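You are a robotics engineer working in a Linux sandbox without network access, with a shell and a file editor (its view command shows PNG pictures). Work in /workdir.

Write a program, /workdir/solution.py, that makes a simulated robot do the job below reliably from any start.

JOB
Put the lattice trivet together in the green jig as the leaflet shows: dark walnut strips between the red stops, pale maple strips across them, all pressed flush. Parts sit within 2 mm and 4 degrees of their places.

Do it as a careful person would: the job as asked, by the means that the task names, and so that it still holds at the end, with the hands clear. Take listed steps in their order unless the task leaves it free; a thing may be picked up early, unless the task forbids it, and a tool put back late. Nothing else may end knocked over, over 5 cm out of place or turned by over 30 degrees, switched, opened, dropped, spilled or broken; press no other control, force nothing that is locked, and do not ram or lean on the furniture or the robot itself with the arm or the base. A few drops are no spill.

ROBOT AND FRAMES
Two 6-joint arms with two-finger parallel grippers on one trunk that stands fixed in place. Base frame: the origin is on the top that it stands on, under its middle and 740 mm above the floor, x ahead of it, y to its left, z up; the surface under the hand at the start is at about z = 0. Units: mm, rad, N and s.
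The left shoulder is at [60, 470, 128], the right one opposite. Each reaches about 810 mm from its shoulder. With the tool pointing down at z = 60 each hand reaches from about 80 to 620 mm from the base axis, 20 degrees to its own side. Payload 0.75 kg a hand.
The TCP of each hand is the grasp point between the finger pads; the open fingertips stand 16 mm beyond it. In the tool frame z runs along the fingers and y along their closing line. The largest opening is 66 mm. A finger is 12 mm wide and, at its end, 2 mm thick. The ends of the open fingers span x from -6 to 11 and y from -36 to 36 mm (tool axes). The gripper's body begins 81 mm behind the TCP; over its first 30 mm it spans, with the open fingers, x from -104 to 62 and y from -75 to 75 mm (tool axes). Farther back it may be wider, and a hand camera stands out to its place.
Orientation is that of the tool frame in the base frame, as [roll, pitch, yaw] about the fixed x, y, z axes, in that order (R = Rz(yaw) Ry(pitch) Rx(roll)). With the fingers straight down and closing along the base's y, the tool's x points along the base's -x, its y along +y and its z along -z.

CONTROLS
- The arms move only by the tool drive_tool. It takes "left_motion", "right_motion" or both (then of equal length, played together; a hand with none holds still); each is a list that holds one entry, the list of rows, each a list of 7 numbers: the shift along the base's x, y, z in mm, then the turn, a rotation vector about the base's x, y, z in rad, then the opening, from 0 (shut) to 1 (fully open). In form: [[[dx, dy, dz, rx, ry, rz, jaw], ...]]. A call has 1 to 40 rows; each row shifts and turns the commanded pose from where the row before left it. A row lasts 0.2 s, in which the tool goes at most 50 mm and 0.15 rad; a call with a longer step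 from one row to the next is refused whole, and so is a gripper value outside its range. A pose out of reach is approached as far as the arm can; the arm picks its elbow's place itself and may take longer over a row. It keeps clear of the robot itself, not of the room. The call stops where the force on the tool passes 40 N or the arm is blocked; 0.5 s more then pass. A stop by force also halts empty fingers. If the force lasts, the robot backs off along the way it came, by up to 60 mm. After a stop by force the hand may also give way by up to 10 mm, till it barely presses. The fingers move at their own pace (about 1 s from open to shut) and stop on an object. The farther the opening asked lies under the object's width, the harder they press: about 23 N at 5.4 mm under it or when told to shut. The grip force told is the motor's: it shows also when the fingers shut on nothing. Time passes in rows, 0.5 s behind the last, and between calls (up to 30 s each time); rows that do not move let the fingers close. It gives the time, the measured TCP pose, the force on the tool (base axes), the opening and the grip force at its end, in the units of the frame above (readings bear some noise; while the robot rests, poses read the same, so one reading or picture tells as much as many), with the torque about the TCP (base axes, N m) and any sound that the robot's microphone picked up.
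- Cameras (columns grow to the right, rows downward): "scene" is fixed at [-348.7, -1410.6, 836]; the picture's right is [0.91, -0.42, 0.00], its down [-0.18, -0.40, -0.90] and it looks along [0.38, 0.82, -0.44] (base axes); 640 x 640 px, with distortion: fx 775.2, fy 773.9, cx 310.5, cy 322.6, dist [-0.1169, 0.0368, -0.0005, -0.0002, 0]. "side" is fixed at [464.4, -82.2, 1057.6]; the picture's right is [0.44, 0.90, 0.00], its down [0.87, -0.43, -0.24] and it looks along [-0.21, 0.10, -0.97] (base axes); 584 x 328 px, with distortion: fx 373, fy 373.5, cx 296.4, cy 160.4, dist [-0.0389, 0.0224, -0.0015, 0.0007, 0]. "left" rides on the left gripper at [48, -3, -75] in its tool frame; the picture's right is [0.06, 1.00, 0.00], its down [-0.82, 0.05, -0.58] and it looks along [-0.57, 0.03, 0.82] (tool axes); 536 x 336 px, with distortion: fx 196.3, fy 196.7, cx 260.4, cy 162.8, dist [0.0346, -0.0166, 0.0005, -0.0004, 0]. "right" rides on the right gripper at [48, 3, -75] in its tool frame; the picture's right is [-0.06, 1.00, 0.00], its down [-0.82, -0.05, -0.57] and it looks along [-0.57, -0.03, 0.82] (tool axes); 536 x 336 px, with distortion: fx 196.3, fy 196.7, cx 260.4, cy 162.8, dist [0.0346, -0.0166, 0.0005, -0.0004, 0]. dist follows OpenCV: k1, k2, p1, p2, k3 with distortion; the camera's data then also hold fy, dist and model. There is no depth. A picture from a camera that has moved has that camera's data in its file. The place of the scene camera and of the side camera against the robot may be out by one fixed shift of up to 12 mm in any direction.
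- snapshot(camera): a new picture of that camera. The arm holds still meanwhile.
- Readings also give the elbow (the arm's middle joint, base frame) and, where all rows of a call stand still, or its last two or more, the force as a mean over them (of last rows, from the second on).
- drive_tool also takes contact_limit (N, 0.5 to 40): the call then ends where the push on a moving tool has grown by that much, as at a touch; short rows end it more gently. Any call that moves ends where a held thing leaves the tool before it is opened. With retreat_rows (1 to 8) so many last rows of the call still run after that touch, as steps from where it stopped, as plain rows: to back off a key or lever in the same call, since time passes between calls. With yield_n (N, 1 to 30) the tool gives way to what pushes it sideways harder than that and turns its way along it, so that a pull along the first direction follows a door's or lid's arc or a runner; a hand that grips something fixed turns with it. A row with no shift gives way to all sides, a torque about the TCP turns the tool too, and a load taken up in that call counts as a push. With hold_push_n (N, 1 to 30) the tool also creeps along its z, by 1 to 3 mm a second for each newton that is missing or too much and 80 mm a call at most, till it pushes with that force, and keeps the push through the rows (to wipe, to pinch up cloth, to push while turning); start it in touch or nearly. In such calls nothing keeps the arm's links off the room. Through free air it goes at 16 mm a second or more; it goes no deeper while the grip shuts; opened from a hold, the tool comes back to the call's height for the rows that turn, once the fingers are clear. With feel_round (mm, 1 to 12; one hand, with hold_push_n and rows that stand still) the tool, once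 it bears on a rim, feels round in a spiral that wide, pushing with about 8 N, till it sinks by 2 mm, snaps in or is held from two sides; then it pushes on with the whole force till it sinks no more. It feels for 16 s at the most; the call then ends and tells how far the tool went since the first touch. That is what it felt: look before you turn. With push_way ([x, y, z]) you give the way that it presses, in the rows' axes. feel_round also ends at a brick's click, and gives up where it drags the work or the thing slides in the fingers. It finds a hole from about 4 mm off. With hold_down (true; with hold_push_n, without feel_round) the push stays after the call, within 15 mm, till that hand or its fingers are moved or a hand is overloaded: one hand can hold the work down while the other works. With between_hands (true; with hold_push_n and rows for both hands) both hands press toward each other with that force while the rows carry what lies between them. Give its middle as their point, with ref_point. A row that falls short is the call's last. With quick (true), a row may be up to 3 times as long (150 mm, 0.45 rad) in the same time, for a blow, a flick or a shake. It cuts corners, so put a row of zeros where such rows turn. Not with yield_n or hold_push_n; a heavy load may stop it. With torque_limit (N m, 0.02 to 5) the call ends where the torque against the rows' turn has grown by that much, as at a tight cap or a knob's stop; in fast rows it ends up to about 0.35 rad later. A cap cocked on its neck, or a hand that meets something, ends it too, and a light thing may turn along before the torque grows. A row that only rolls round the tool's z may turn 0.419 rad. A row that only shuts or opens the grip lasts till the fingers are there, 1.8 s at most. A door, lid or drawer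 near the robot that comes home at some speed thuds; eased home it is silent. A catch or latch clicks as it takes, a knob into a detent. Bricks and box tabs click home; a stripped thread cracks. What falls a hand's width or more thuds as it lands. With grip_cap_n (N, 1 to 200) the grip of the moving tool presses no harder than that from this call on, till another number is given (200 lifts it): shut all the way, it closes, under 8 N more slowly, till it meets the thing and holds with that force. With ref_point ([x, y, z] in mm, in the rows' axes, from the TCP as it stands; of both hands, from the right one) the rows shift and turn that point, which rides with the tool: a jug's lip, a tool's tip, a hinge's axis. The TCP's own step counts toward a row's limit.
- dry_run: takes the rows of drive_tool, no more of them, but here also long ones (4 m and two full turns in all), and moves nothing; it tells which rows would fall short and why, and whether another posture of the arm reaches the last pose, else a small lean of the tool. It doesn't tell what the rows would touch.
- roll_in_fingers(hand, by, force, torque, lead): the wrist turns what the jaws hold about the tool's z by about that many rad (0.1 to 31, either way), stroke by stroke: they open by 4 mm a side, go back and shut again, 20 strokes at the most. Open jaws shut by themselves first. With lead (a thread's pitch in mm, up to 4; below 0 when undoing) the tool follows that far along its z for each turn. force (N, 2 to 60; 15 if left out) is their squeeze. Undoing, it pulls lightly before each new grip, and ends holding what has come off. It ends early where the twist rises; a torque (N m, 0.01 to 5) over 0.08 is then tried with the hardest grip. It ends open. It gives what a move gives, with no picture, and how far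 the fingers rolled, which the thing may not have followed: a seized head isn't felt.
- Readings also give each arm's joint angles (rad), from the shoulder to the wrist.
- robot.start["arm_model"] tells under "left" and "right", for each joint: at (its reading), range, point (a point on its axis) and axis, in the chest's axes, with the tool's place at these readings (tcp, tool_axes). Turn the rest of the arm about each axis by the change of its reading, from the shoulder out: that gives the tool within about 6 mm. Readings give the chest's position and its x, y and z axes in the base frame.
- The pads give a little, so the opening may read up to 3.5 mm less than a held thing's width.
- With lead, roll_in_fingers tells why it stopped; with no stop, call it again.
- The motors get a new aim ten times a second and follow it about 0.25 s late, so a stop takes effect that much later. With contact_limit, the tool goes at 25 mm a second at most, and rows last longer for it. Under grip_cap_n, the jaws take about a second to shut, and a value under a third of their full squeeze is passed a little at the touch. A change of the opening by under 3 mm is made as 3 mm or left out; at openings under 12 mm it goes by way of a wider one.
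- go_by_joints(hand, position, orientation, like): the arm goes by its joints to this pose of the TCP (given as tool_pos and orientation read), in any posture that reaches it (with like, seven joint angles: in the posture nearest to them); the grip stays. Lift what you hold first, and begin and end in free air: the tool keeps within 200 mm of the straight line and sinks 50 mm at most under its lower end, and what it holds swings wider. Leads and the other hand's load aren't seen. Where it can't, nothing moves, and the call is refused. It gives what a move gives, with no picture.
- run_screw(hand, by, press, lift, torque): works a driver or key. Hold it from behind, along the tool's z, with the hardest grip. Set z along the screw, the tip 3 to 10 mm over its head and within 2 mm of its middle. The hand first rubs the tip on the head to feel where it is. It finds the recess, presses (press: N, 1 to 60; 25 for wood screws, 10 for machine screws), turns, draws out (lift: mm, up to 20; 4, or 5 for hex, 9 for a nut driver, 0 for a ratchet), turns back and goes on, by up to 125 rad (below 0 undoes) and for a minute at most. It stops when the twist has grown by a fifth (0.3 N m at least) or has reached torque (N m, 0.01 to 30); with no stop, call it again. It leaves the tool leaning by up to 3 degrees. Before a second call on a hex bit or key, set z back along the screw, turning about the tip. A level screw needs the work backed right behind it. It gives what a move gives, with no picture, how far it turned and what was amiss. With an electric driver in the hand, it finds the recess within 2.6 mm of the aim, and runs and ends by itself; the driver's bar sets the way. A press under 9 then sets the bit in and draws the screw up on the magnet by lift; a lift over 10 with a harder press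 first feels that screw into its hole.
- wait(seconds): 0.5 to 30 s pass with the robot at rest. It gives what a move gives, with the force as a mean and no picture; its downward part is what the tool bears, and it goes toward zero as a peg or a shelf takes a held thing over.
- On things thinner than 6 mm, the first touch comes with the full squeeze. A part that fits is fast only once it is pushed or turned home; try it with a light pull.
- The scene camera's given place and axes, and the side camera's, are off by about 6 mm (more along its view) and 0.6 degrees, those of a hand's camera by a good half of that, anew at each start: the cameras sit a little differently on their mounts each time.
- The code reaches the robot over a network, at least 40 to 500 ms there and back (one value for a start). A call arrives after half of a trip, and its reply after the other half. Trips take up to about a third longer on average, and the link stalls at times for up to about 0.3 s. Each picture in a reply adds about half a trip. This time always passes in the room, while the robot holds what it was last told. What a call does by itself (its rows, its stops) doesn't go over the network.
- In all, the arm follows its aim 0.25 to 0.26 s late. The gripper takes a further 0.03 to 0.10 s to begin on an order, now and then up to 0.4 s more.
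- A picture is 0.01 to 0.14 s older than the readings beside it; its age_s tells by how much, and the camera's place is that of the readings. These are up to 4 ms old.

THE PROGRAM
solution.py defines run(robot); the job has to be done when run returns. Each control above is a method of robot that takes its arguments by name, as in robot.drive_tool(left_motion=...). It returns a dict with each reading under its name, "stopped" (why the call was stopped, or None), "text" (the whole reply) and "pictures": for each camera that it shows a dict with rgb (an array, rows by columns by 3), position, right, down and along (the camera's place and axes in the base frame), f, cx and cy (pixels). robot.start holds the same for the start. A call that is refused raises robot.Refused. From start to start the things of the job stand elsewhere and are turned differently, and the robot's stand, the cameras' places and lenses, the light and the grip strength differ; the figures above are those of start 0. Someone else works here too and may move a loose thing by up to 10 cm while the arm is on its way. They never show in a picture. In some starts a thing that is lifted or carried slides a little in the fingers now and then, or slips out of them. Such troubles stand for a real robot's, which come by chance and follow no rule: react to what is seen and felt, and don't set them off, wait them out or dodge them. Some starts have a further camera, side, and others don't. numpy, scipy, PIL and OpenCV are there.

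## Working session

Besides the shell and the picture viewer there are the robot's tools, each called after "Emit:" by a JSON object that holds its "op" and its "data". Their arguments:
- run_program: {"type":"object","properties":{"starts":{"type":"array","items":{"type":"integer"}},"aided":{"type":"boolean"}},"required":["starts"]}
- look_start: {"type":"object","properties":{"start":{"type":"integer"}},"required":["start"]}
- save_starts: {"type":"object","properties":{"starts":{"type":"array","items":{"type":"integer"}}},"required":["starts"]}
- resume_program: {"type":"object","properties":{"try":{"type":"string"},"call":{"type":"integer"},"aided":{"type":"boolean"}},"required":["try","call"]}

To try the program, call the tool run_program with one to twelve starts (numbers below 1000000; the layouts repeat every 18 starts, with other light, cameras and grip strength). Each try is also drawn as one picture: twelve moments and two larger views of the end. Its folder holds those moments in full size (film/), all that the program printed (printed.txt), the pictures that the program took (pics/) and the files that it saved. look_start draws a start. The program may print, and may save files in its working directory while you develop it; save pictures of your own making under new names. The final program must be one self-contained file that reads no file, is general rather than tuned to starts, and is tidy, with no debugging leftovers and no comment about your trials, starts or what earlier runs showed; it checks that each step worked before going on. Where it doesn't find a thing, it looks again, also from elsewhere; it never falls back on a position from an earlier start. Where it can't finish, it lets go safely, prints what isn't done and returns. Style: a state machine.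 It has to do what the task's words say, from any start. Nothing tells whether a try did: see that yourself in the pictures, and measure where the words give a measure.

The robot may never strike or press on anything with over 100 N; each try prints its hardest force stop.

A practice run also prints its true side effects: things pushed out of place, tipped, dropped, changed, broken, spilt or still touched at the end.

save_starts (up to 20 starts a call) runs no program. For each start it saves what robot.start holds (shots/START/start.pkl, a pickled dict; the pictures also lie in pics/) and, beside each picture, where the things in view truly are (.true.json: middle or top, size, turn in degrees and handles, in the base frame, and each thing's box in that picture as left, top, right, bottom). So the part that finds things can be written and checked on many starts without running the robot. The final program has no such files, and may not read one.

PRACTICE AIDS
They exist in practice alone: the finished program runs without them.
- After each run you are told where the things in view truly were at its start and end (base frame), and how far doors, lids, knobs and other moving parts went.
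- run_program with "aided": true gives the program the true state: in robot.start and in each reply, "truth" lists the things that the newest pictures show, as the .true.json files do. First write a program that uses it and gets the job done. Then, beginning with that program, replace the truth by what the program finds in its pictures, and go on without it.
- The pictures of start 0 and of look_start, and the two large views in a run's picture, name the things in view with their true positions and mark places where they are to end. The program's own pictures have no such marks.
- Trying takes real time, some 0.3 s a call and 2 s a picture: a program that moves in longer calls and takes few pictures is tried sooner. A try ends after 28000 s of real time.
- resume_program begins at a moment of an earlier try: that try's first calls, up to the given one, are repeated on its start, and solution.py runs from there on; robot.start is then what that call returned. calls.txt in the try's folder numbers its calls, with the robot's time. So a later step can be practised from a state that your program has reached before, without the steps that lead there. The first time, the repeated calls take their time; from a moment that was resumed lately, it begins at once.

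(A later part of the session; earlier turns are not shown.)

```bash
cd /workdir && cat dev/p5.py
```

```text
# ---------------------------------------------------------------- planning

CARRY_HEIGHT, LANE = 69.0, PLATE_HALF + 12
GRIP_OPENING, GRIP_DEPTH = 28.0, 3.0
# A fallen strip is set on its edge at this roll and pushed over: opening, way sideways and way up, stage by stage.
TIPPING = 53 * DEG
TIPPING_STROKE = ((0, 6, -4), (21, 15, -4), (27, 25, 2))
# How far behind a strip's middle the fingers may take it.  The first place keeps both ends in the
# camera's view and lies between two crossing strips; the others do for a move on the bench.
GRIP_PLACES = {LONG: (63, 21, 95, -21), SHORT: (21, 52, -21)}
LEAN_COSTS = {0.0: 0, 10 * DEG: 1, 20 * DEG: 2.5, -12 * DEG: 2}
GRIPPER_CORNERS = np.array(box_corners((-104, 70), (-75, 75), (-81,)))
# Places round the jig, as x, y and heading in degrees: where a strip may be put down,
# and, for either side, where the camera looks for strips, first and then further.
PARKING = [*itertools.product(range(-240, -40, 40), range(-300, 301, 60), [90]),
           *itertools.product((-120, -60, 0), (*range(-365, -160, 40), *range(165, 370, 40)), [0])]
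FIRST_VIEWS = [(-50, 240, 0), (-50, 300, -90), (-50, 420, 0)]
FURTHER_VIEWS = [(-110, 240, 0), (-110, 180, -45), (-50, 300, -45), (70, 480, -45), (-50, 60, -90),
                 (-50, 180, -90), (10, 360, 45), (-170, 0, -90), (0, 20, 0)]


@dataclass
class Move:
    """One arm takes a strip's bed from start to goal, by a way of poses at carrying height.

    hold is the tool's pose on that bed, roll the quarter turns by which the strip lies rolled on it.
    """
    cost: float
    arm: Arm
    strip: Strip
    start: np.ndarray
    hold: np.ndarray
    roll: int
    goal: np.ndarray = None
    slot: Slot = None
    way: list = None


def view_pose(point, yaw, height, lean, back=48.0):
    """A pose of the tool whose camera has a point on the bench in view between the fingers."""
    return fingers_at(level(*point[:2], height, yaw) @ frame((-back, 0, 0)), lean)


def views_of(strip, height, lean):
    """Poses of the tool that show a strip: from its two ends and from its two sides."""
    point, yaw = strip.pose[:3, 3], heading(strip.pose)
    return [view_pose(point, yaw + quarter * QUARTER, height + 30 * (quarter % 2), lean, -20 if quarter % 2 else 48)
            for quarter in range(4)]


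def meets_backdrop(jig, tool):
    """Whether the gripper's body comes near the leaflet, which leans back behind the jig, or the wall beyond."""
    x, y, z = apply(inverse(jig) @ tool, GRIPPER_CORNERS).T
    return bool((x > PLATE_HALF + np.where(abs(y) < 250, 12 + 0.35 * z, 135)).any())


def rim_gaps(jig, tool):
    """How far outside the plate's rim the two fingertips stand when they are opened for a grip."""
    tips = apply(inverse(jig) @ tool, [TIP + (0, side * GRIP_OPENING / 2, 0) for side in (-1, 1)])
    return abs(tips[:, :2]).max(1) - PLATE_HALF


def effort(arm, tool, jig):
    """How awkward a pose of the tool is for an arm; infinite where it won't do."""
    stretch, twist = arm.stretch(raised(tool, max(0, 85 - tool[2, 3]))), abs(arm.twist(tool)) / DEG
    out = np.linalg.norm(tool[:2, 3] - arm.shoulder[:2])
    if stretch > REACH or twist > 160 or out < 130 or meets_backdrop(jig, tool):
        return np.inf
    return max(0, stretch - 530) / 12 + max(0, twist - 90) / 25 + max(0, 220 - out) / 20


def grips(bench, strip, spare):
    """The ways to take hold of a strip, as moves without a goal; with spare, also at the other places."""
    found = []
    places = GRIP_PLACES[strip.length][:None if spare else 1]
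    for start, place, lean in itertools.product((strip.bed(), strip.bed() @ HALF_TURN), places, LEAN_COSTS):
        roll = 0 if strip.is_askew() else strip.at(strip.facing(start[:3, 0])).roll
        hold = fingers_at(frame((-place, 0, -1 if roll else -GRIP_DEPTH - strip.is_askew())), lean)
        cost = LEAN_COSTS[lean] + 3 * (place != places[0]) + 3 * bench.clashes(start @ hold, GRIP_OPENING, strip)
        for arm in bench.arms:
            found.append(Move(cost + effort(arm, start @ hold, bench.jig), arm, strip, start, hold, roll))
    return [move for move in found if move.cost < np.inf]


def taken_to(bench, moves, place, slot=None):
    """The moves with a place as their goal, either way round.  A fallen strip is tipped toward upright."""
    found = []
    for move, goal in itertools.product(moves, (place, place @ HALF_TURN)):
        goal = rolled(raised(goal, 2.3 * bool(move.roll)), -np.sign(move.roll) * TIPPING)
        cost = move.cost + 1.5 * effort(move.arm, goal @ move.hold, bench.jig)
        if cost < np.inf:
            found.append(replace(move, cost=cost, goal=goal, slot=slot))
    return found


def moves_into(bench, strip, slots):
    """The moves that take a strip straight into one of the slots."""
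    moves = grips(bench, strip, False) if strip.is_upright() else []
    return [move for slot in slots if slot.kind == strip.kind
            for move in taken_to(bench, moves, slot.strip(bench.jig).pose, slot)]


def is_free_place(bench, parked, strip):
    """Whether a strip may be parked there: clear of the jig, the robot and the other strips."""
    line = parked.line()
    return (abs(apply(inverse(bench.jig), line)[:, :2]).max(1).min() > PLATE_HALF + 30 and line[:, 0].min() > 30
            and parked.distance(np.zeros(3)) > 100 and all(parked.distance(arm.shoulder) > 140 for arm in bench.arms)
            and all(other is strip or other.distance(line).min() > 35 for other in bench.loose)
            and all(parked.distance(place) > 30 for place in bench.barred))


def moves_aside(bench, strip, moves, slots):
    """The moves with a free place on the bench as their goal, rated also by the way on from there."""
    found = []
    for x, y, yaw in PARKING:
        parked = strip.at(bench.jig @ level(x, y, HEIGHT / 2 - PLATE_TOP, yaw * DEG))
        if is_free_place(bench, parked, strip):
            onward = min((move.cost for move in moves_into(bench, parked, slots)), default=50)
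            extra = 7 + onward + np.linalg.norm(gap(parked.pose, strip.pose)[:2]) / 150
            found += [replace(move, cost=move.cost + extra) for move in taken_to(bench, moves, parked.pose)]
    return found


def tipping_stages(goal, hold):
    """The tool's poses after it has set a strip on its edge: the stroke, then back and upright."""
    stroke = [frame(np.r_[way * goal[:2, 2] / np.sin(TIPPING), up]) @ goal @ hold for _, way, up in TIPPING_STROKE]
    return [*stroke, drawn_back(stroke[-1], 35), level(*goal[:2, 3], 70, heading(goal)) @ hold]


def has_room(bench, move):
    """Whether the leaning hand stays over the work area and clear of other things while it tips a strip over."""
    tools = [move.goal @ move.hold, raised(tipping_stages(move.goal, move.hold)[2], -2)] if move.roll else []
    return not any(bench.clashes(tool, GRIP_OPENING, move.strip) or meets_backdrop(bench.jig, tool)
                   or abs(apply(inverse(bench.jig) @ tool, RAIL_POINTS)[:, 1]).max() > 410 for tool in tools)


def aloft(bed):
    return level(*bed[:2, 3], CARRY_HEIGHT, heading(bed))


def routed(bench, move):
    """The move with each of its ways: straight, and by the lane on either side of the jig.

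    A strip that slides in the fingers hangs down at its far end.  That does no harm while it passes along
    the walnut strips, so it should turn and go across them in a lane, and there keep back from the leaflet.
    """
    jig, half = bench.jig, move.strip.length / 2
    ends = [inverse(jig) @ aloft(end) for end in (move.start, move.goal)]
    turns = abs(wrap(heading(move.start) - heading(move.goal))) > 20 * DEG
    for side in (0, -1, 1):
        halves = []
        for end in ends:
            out = side * max(0, LANE + half * max(turns, abs(end[1, 0])) - side * end[1, 3])
            back = max(0, end[0, 3] + half - PLATE_HALF + 8) * (turns or end is ends[0] and abs(end[0, 0]) > 0.5)
            shifts = dict.fromkeys([(0, 0, 0), (0, out, 0), (-back, out, 0)])
            halves.append([jig @ frame(shift) @ end for shift in shifts])
        way = halves[0] + halves[1][::-1]
        yield replace(move, way=way, cost=move.cost + way_cost(bench, move, way) + (bool(move.slot) and not side))


def way_cost(bench, move, way):
    """Rates a way by its length, by the arm's effort and by how far the strip sweeps across the lattice."""
    tools = [bed @ move.hold for bed in way]
    passed = [tool for leg in itertools.pairwise(tools) for tool in move.arm.line(*leg, 30, inverse(move.hold))]
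    beds = [way[0]] + [tool @ inverse(move.hold) for tool in passed]
    lines = np.array([move.strip.at(bed).line() for bed in beds])
    x, y, _ = np.moveaxis(apply(inverse(bench.jig), lines), -1, 0)
    if ((x > np.maximum(PLATE_HALF + 30, x[0].max() + 5)) & (abs(y) < 230)).any():
        return np.inf
    over = np.zeros(x.shape, bool)
    for slot in bench.filled:
        over |= slot.strip(bench.jig).distance(lines) < WIDTH
    sweep = (abs(np.diff(x, axis=0)) * (over[1:] | over[:-1])).max(1).sum()
    length = np.linalg.norm(np.diff(lines.mean(1), axis=0), axis=1).sum()
    return length / 200 + sweep / 12 + max(effort(move.arm, tool, bench.jig) for tool in passed) / 3


# ---------------------------------------------------------------- the job

MOST_SETBACKS = 16


def is_seated(strip, goal, slack):
    """Whether a strip has gone so far into its slot that pressing will do the rest; slack widens the slot."""
    along, across, up = strip.miss(goal).T
    # A maple strip that is half way down is held and guided by its notches.
    # Where its near end seems to lie too deep, its far end seems too high as well.
    leeway, proud = (1.6, (2.2, 5)) if strip.wood == WALNUT else (4, (5, 3.6 + abs(up[0])))
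    return (up < proud).all() and abs(across).max() < 1.6 + slack and abs(along).max() < leeway + slack


def press_points(strip):
    """The points on a strip's top where it is pressed: toward its near end and toward its far end."""
    place = GRIP_PLACES[strip.length][0]
    return apply(strip.pose, [(x, 0, HEIGHT / 2) for x in (-place, place)])


class State(Enum):
    CALIBRATE = auto()
    SURVEY = auto()
    PLAN = auto()
    GRIP = auto()
    SHOVE = auto()
    CARRY = auto()
    SET_ASIDE = auto()
    SEAT = auto()
    PRESS = auto()
    CHECK = auto()
    RECOVER = auto()
    GIVE_UP = auto()
    FINISH = auto()
    END = auto()


class Job:
    """The state machine.  Each state is a method that returns the next state."""

    def __init__(self, robot):
        self.robot = robot
        self.arms = [Arm(robot, "left"), Arm(robot, "right")]
        self.bench = Bench(self.arms)
        self.active = None      # the arm that is not at its rest
        self.move = None        # the move in hand
        self.held = None        # the strip in the fingers, in the tool frame
        self.lost = []          # strips to be looked for, where they were last
        self.slot = None        # the slot to be pressed, and the points at which
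        self.presses = []
        self.unchecked = []     # filled slots that have to be looked at
        self.pressed = []       # slots pressed since their strip was last laid in
        self.failed_grips = []
        self.setbacks = []      # for each one, how many slots were filled then

    def run(self):
        state = State.CALIBRATE
        while state is not State.END:
            DEBUG.state(self, state)  #DBG
            try:
                state = getattr(self, state.name.lower())()
            except (Stopped, self.robot.Refused, np.linalg.LinAlgError) as trouble:
                state = self.setback(f"{state.name}: {trouble}", State.RECOVER)

    def setback(self, text, state):
        """Reports a trouble and goes on with a state, unless the job no longer gets on."""
        print(text)
        self.setbacks.append(len(self.bench.filled))
        return state if self.setbacks.count(self.setbacks[-1]) <= MOST_SETBACKS else State.GIVE_UP

    def doubt_lattice(self):
        """Marks the top layer for a check.  Maple strips that lie right hold the walnut ones right."""
        filled = self.bench.filled
        self.unchecked = [slot for slot in filled if slot.wood == MAPLE] or list(filled)

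    # -------- moving an empty hand

    def rest_pose(self, arm):
        return fingers_at(level(*(arm.shoulder[:2] + (220, -20 * arm.side)), 170, 0))

    def use(self, arm):
        """Makes room for an arm: the other one goes to its rest."""
        other = self.active
        if other not in (None, arm) and not self.travel(other, self.rest_pose(other)):
            other.go(raised(other.pose, 80))
            other.jump(self.rest_pose(other))
        self.active = arm

    def travel(self, arm, goal):
        """Takes an empty hand to a pose above everything on the bench; tells whether there was a way."""
        self.use(arm)
        start = arm.pose
        stages = [arm.within_reach(raised(pose, 85 - pose[2, 3])) for pose in (start, goal) if pose[2, 3] < 80]
        if start[2, 3] < 60:
            stages.insert(0, raised(start, 65 - start[2, 3]))
        route = arm.route([*stages, goal], 42)
        if not arm.can_follow(route):
            return False
        arm.follow(arm.path(route))
        return True

    def visit(self, tools, opening, exact=False):
        """Takes a hand to one pose after another, the handiest first; yields the arm and the pose.

        Unless exact, a pose may be shifted into an arm's reach.
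        """
        options = []
        for (index, tool), arm in itertools.product(enumerate(tools), self.arms):
            pose = tool if exact else arm.within_reach(tool)
            cost = effort(arm, pose, self.bench.jig) + np.linalg.norm(gap(pose, tool)) / 15
            if cost < 12:
                options.append((cost, index, arm, pose))
        while options:
            options.sort(key=lambda option: option[0] + 4 * (option[2] is not self.active)
                         + 2 * np.linalg.norm(gap(option[3], option[2].pose)[3:]))
            _, index, arm, pose = options.pop(0)
            arm.opening = opening
            if self.travel(arm, pose):
                options = [option for option in options if option[1] != index]
                yield arm, pose

    def looks(self, tools):
        """Yields the picture and the camera's pose from one pose of the tool after another."""
        for arm, _ in self.visit(tools, FULL_OPENING):
            yield self.bench.look(arm)

    # -------- handling a strip

    def is_holding(self):
        """Whether the fingers stand as they do on the strip, be it held askew."""
        return (HEIGHT if self.move.roll % 2 else WIDTH) - 3.6 < self.move.arm.width < np.hypot(WIDTH, HEIGHT) + 1.5

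    def choose(self, moves):
        """Takes up the cheapest move that the robot can make; tells whether there was one."""
        def cost(move):
            return move.cost + (move.arm is not self.active)

        roomy = itertools.islice((move for move in sorted(moves, key=cost) if has_room(self.bench, move)), 40)
< truncated lines 318-438 >
...eturn height
        return 0

    def reopen(self, slot, strip):
        """Counts a slot as empty again, and its strip as loose or, if it is not given, as lost."""
        self.unchecked = [other for other in self.unchecked if other != slot]
        self.bench.filled.remove(slot)
        if strip:
            self.bench.loose.append(strip.at(strip.pose))
        else:
            self.lost.append(slot.strip(self.bench.jig))
        return self.setback(f"The {slot} is not in its place.", State.PLAN)

    # -------- states

    def calibrate(self):
        """Finds each camera's mount and the jig, and from views of the jig the joints' offsets."""
        bench = self.bench
        for arm in self.arms if not self.setbacks else ():
            bench.sight_jig(arm, Picture(self.robot.start["pictures"][arm.hand]))
            arm.jump(self.rest_pose(arm))
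        for arm, y in itertools.product(self.arms, (0, 120, -120)):
            if bench.jig is None and self.travel(arm, arm.within_reach(view_pose((300, y), 0, 220, -15 * DEG))):
                bench.sight_jig(arm, arm.picture())
        if bench.jig is None:
            return self.setback("The jig is not to be seen.", State.CALIBRATE)
        for arm in self.arms:
            middle, seen = bench.jig[:3, 3] + (-20, 20 * arm.side, 0), 0
            for yaw, height, lean in ((45, 150, -10), (90, 90, 0), (0, 70, 0), (50, 70, 10)):
                pose = view_pose(middle, -arm.side * yaw * DEG, height + 10 * len(self.setbacks), lean * DEG)
                seen += self.travel(arm, arm.within_reach(pose)) and bench.sight_jig(arm, arm.picture())
                DEBUG.note("calib", arm.hand, seen, arm.offsets / DEG, bench.jig[:3, 3], heading(bench.jig) / DEG)  #DBG
            if seen < 2:
                return self.setback(f"The {arm.hand} camera does not see the jig.", State.CALIBRATE)
        return State.SURVEY

    def survey(self):
        """Looks round till every strip is accounted for, beginning where one was lost."""
        bench, shift = self.bench, (0, 25, -25)[len(self.setbacks) % 3]     # after a setback, from other places
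        rounds = [views_of(strip, 130 + shift, -10 * DEG) for strip in self.lost]
        for views in (FIRST_VIEWS, FURTHER_VIEWS):
            rounds.append([view_pose(apply(bench.jig, (x, y * side + shift, 0)), side * yaw * DEG, 230, -15 * DEG)
                           for x, y, yaw in views for side in (-1, 1)])
        for picture, camera in itertools.chain.from_iterable(map(self.looks, rounds)):
            bench.spot(picture, camera, fallen=bool(self.setbacks))
            if not any(map(bench.lacks, KIT)):
                break
        self.lost = []
        return State.PLAN

    def plan(self):
        """Chooses what comes next: a search, a strip that has strayed onto the jig, a check, or the next strip."""
        if self.lost:
            return State.CHECK if self.unchecked else State.SURVEY
        bench, slots = self.bench, self.bench.open_slots()
        strips = [strip for strip in bench.loose if bench.is_on_jig(strip) or strip.is_raised()]
        strips = [strip for strip in strips if strip.pose[2, 3] > max(other.pose[2, 3] for other in strips) - 7]
        for strip, slot in itertools.product(strips, slots):
            miss = abs(strip.miss(slot.strip(bench.jig).pose))
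            lies_over = strip.kind == slot.kind and strip.is_upright() and (miss < (2.5, 2, 9)).all()
            if lies_over and self.pressed.count(slot) < 2:
                bench.loose.remove(strip)
                self.slot, self.presses = slot, press_points(strip)
                return State.PRESS
        if not strips and self.unchecked:
            return State.CHECK
        if not strips and not slots:
            return State.FINISH
        strips = strips or [strip for strip in bench.loose if strip.kind == slots[0].kind]
        moves = [move for strip in strips for move in moves_into(bench, strip, slots)]
        if min((move.cost for move in moves), default=np.inf) > 7 or self.failed_grips:
            moves += [move for strip in strips for move in moves_aside(bench, strip, grips(bench, strip, True), slots)]
        for move, tool in itertools.product(moves, self.failed_grips):
            move.cost += 6 * (np.linalg.norm(gap(move.start @ move.hold, tool) * (1, 1, 1, 30, 30, 30)) < 15)
        if self.choose(moves):
            return State.GRIP
        bench.loose = []
        return self.setback("No strip for the next slot is in sight and in reach.", State.SURVEY)

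    def grip(self):
        """Looks at the strip from above and from close by, and takes it if it still lies as it did."""
        move, bench = self.move, self.bench
        arm, strip = move.arm, move.strip.at(move.strip.facing(move.start[:3, 0]))
        self.failed_grips.append(move.start @ move.hold)
        arm.opening = FULL_OPENING
        if not self.travel(arm, arm.within_reach(drawn_back(move.start @ move.hold, 80, 20))):
            return self.setback("There is no way to the strip.", State.PLAN)
        bench.loose.remove(move.strip)
        self.lost, fallen = [strip], strip.is_fallen()
        insist = len(self.failed_grips) > 3     # a fallen strip that keeps fitting badly is taken as it comes
        for look, doubt in enumerate((5, 2.5, 2, 2)):
            fitted = bench.find_again(arm, strip, doubt, fallen)
            if fallen:
                found = fitted.is_borne_out() or fitted.support > 0.6 and (insist or fitted.likeness > 0.9)
            else:
                found = fitted.is_borne_out() and (look or any(fitted.ends))
            if not found:
                return self.setback("The strip no longer lies as it did.", State.SURVEY)
            if not (insist or move.strip.is_askew()) and (fitted.is_askew() or (fitted.roll - move.roll) % 4):
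                bench.loose.append(fitted)
                self.lost = []
                return self.setback("The strip lies on another side than it seemed to.", State.PLAN)
            strip = fitted if fallen else strip.at(fitted.bed())
            tool = strip.bed() @ move.hold
            off = gap(tool, arm.pose)
            DEBUG.note("grip", fitted.pose[:3, 3], off * [1, 1, 1, 57, 57, 57])  #DBG
            if (abs(off[:3] @ tool[:3, :3]) < (4, 3.5, 35)).all():
                break
            arm.opening = GRIP_OPENING
            arm.go(drawn_back(tool, 24), speed=20)
        if apply(tool, TIP)[2] < PLATE_TOP - 1 and rim_gaps(bench.jig, tool).min() < 2 + 2 * len(self.failed_grips):
            self.move = replace(move, start=strip.bed())
            return State.SHOVE
        for _ in range(2):
            arm.go(tool, speed=8)
            if abs(gap(tool, arm.pose)[2]) < 2:
                break
        arm.set_opening(0)
        DEBUG.note("width", arm.width, gap(tool, arm.pose) * [1, 1, 1, 57, 57, 57])  #DBG
        if not self.is_holding():
            self.let_go()
            return self.setback("The fingers did not close on the strip as they should.", State.SURVEY)
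        self.held = strip.at(inverse(raised(move.hold, arm.pose[2, 3] - tool[2, 3])))
        self.lost, self.failed_grips = [], []
        if bench.is_on_jig(strip):
            self.doubt_lattice()
        return State.CARRY

    def shove(self):
        """Frees a strip that lies close beside the plate: a finger slides off the rim and pushes it away."""
        arm, tool = self.move.arm, self.move.start @ self.move.hold
        way = 1 if rim_gaps(self.bench.jig, tool).argmax() else -1
        tool = raised(tool, PLATE_TOP - 2.5 - apply(tool, TIP)[2])
        arm.go(tool, tool @ frame((0, 28 * way, 0)), speed=5, free=False)
        arm.go(raised(arm.pose, 30), speed=12)
        self.failed_grips = []
        return self.setback("A strip has been pushed clear of the plate.", State.SURVEY)

    def carry(self):
        """Lifts the strip and takes it, low, to above its goal; looks at it before the last leg to a slot."""
        move, held = self.move, self.held.pose
        arm = move.arm
        arm.go(aloft(arm.pose @ held) @ inverse(held), speed=15, about=held)
        if move.way[1:-1]:
            arm.go(*(bed @ inverse(held) for bed in move.way[1:-1]), speed=28, about=held)
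        if self.is_holding():
            if move.slot and not self.is_ready_to_seat():
                return self.put_aside("The strip has shifted in the fingers.")
            arm.go(move.way[-1] @ inverse(self.held.pose), speed=28, about=self.held.pose)
        if not self.is_holding():
            return self.setback("The strip has left the fingers.", State.RECOVER)
        return State.SEAT if move.slot else State.SET_ASIDE

    def set_aside(self):
        """Puts the strip down on the bench.  A fallen one is set on its edge and pushed over."""
        arm, goal, strip = self.move.arm, self.move.goal, self.held
        arm.go(raised(goal, 14) @ inverse(strip.pose), speed=20, about=strip.pose)
        self.bring(raised(goal, -1), speed=5, free=False)
        arm.push(2, 4)
        if not self.move.roll:
            # One that was held askew may fall to either side.
            (self.bench.loose if arm.width < WIDTH + 1.5 else self.lost).append(strip.at(goal))
            self.let_go()
            return State.PLAN
        *stroke, back, upright = tipping_stages(arm.pose @ strip.pose, inverse(strip.pose))
        self.held, self.lost = None, [strip.at(goal)]
        for tool, (opening, _, _) in zip(stroke, TIPPING_STROKE):
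            arm.opening = opening
            arm.follow(arm.path([tool] * 3), free=False)
            DEBUG.note("tip", gap(arm.pose, tool)[:3], "F", arm.force)  #DBG
        arm.go(back, upright, speed=15)
        return self.setback("A fallen strip has been tipped over.", State.SURVEY)

    def seat(self):
        """Lines the strip up over its slot by sight, lowers it, and looks whether it has gone in."""
        move, bench = self.move, self.bench
        arm, goal, slot = move.arm, move.goal, move.slot
        walnut = slot.wood == WALNUT
        # A walnut strip is aimed at the chamfer of the near stop, down which the fingers can push it.
        # An outer row has blocks on its inner side only: it is set down beside them, and a finger slides it home.
        back, inward = -goal[:3, 0] * walnut, -bench.jig[:3, 0] * int(slot.row / 2) * walnut
        hover, aim = (10 if walnut else 24), frame(0.5 * back - 0.6 * inward) @ goal
        for slack in (0, 0.3, 0.7, 1.1):
            # A little aside from the slot, no edge of the jig lies close behind the strip's end.
            self.bring(raised(goal, hover + 5) @ frame((6, 0, 0)), speed=15)
            if not self.is_ready_to_seat():
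                return self.put_aside("The strip has shifted in the fingers.")
            self.line_up(raised(aim, hover))
            self.land(aim, walnut)
            seen = self.watch(((0.2, 0.1, 0.3), (0.1, 1.5, 0.1)))
            if seen is not None: DEBUG.note("down", slot.wood, seen.miss(goal).ravel(), "F", arm.force)  #DBG
            if seen and is_seated(seen, aim, slack):
                self.let_go(inward)
                # The fingers have pushed the near end down; a maple strip's far end always needs a press.
                proud = seen.miss(goal)[:, 2] > (2.2, 1.2 if walnut else -np.inf)
                self.slot, self.presses, self.pressed = slot, press_points(seen.at(goal))[proud], []
                return State.PRESS
            arm.go(raised(arm.pose, hover - self.felt_miss(goal)[:, 2].min()), speed=10)
        return self.put_aside(f"The {slot} does not go in.")

    def press(self):
        """Presses the strip flush with the shut fingertips."""
        bench, slot = self.bench, self.slot
        bench.filled.append(slot)
        self.pressed.append(slot)
        self.unchecked = [slot, *self.unchecked]
        if slot.length == SHORT and not any(other.length == SHORT for other in bench.open_slots()):
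            self.doubt_lattice()
        force = 8 if slot.wood == WALNUT else 14 + 6 * self.pressed.count(slot)
        heights = [self.press_at(point, force) for point in self.presses]
        if max(heights, default=0) > PLATE_TOP + HEIGHT + 4.5:
            return self.reopen(slot, None)
        return State.CHECK

    def check(self):
        """Looks at a filled slot till one view shows its strip in place; else the strip counts as loose."""
        bench, slot = self.bench, self.unchecked[0]
        astray = []
        for picture, camera in self.looks(views_of(slot.strip(bench.jig), 75, 0)):
            for each in set(self.unchecked):
                strip = bench.measure(picture, camera, each)
                DEBUG.note("check", str(each), strip and strip.miss(each.strip(bench.jig).pose).ravel())  #DBG
                if strip and (abs(strip.miss(each.strip(bench.jig).pose)) < (1.5, 1.4, 2.4)).all():
                    self.unchecked = [other for other in self.unchecked if other != each]
                elif strip and each == slot:
                    astray.append(strip)
            if slot not in self.unchecked:
                return State.PLAN
        return self.reopen(slot, max(astray, key=lambda strip: strip.shown * strip.support ** 4, default=None))

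    def recover(self):
        """After a stop or a loss: lifts the hand, then puts its strip aside or goes to look for it."""
        arm = self.active
        if not self.bench.sightings or arm is None:
            return State.CALIBRATE
        DEBUG.note("RECOVER", arm.hand, arm.width, arm.pose[:3, 3], arm.force)  #DBG
        if self.held and not self.is_holding():
            self.held, self.lost = None, [self.held.at(arm.pose @ self.held.pose)]
        if not self.held:
            with suppress(Stopped):
                arm.set_opening(GRIP_OPENING)
        arm.lift_off(max(20, 95 - arm.pose[2, 3]))
        if self.held:
            self.bench.barred.append(self.move.goal[:3, 3])
            return self.put_aside("The strip is put aside.")
        self.doubt_lattice()
        return State.PLAN

    def give_up(self):
        """Puts down what is held and tells what is left undone."""
        with suppress(Stopped, self.robot.Refused):
            if self.held and self.is_holding():
                self.put_aside("Giving up.")
                self.carry()
                self.set_aside()
        for slot in itertools.chain(*STEPS):
            if slot not in self.bench.filled or slot in self.unchecked:
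                print(f"Not done: the {slot}.")
        return self.withdraw()

    def finish(self):
        print("All ten strips lie flush in their places.")
        return self.withdraw()

    def withdraw(self):
        with suppress(Stopped, self.robot.Refused):
            if self.active:
                self.active.set_opening(GRIP_OPENING)
                self.use(self.arms[self.active is self.arms[0]])
        return State.END


def run(robot):
    Job(robot).run()
```

```bash
cd /workdir && mkdir -p dev/v38 && cp solution.py dev/p?.py dev/v38/ && md5sum solution.py
```

```text
5e46d1ed5aae08d6810541ea6baea3d8  solution.py
```

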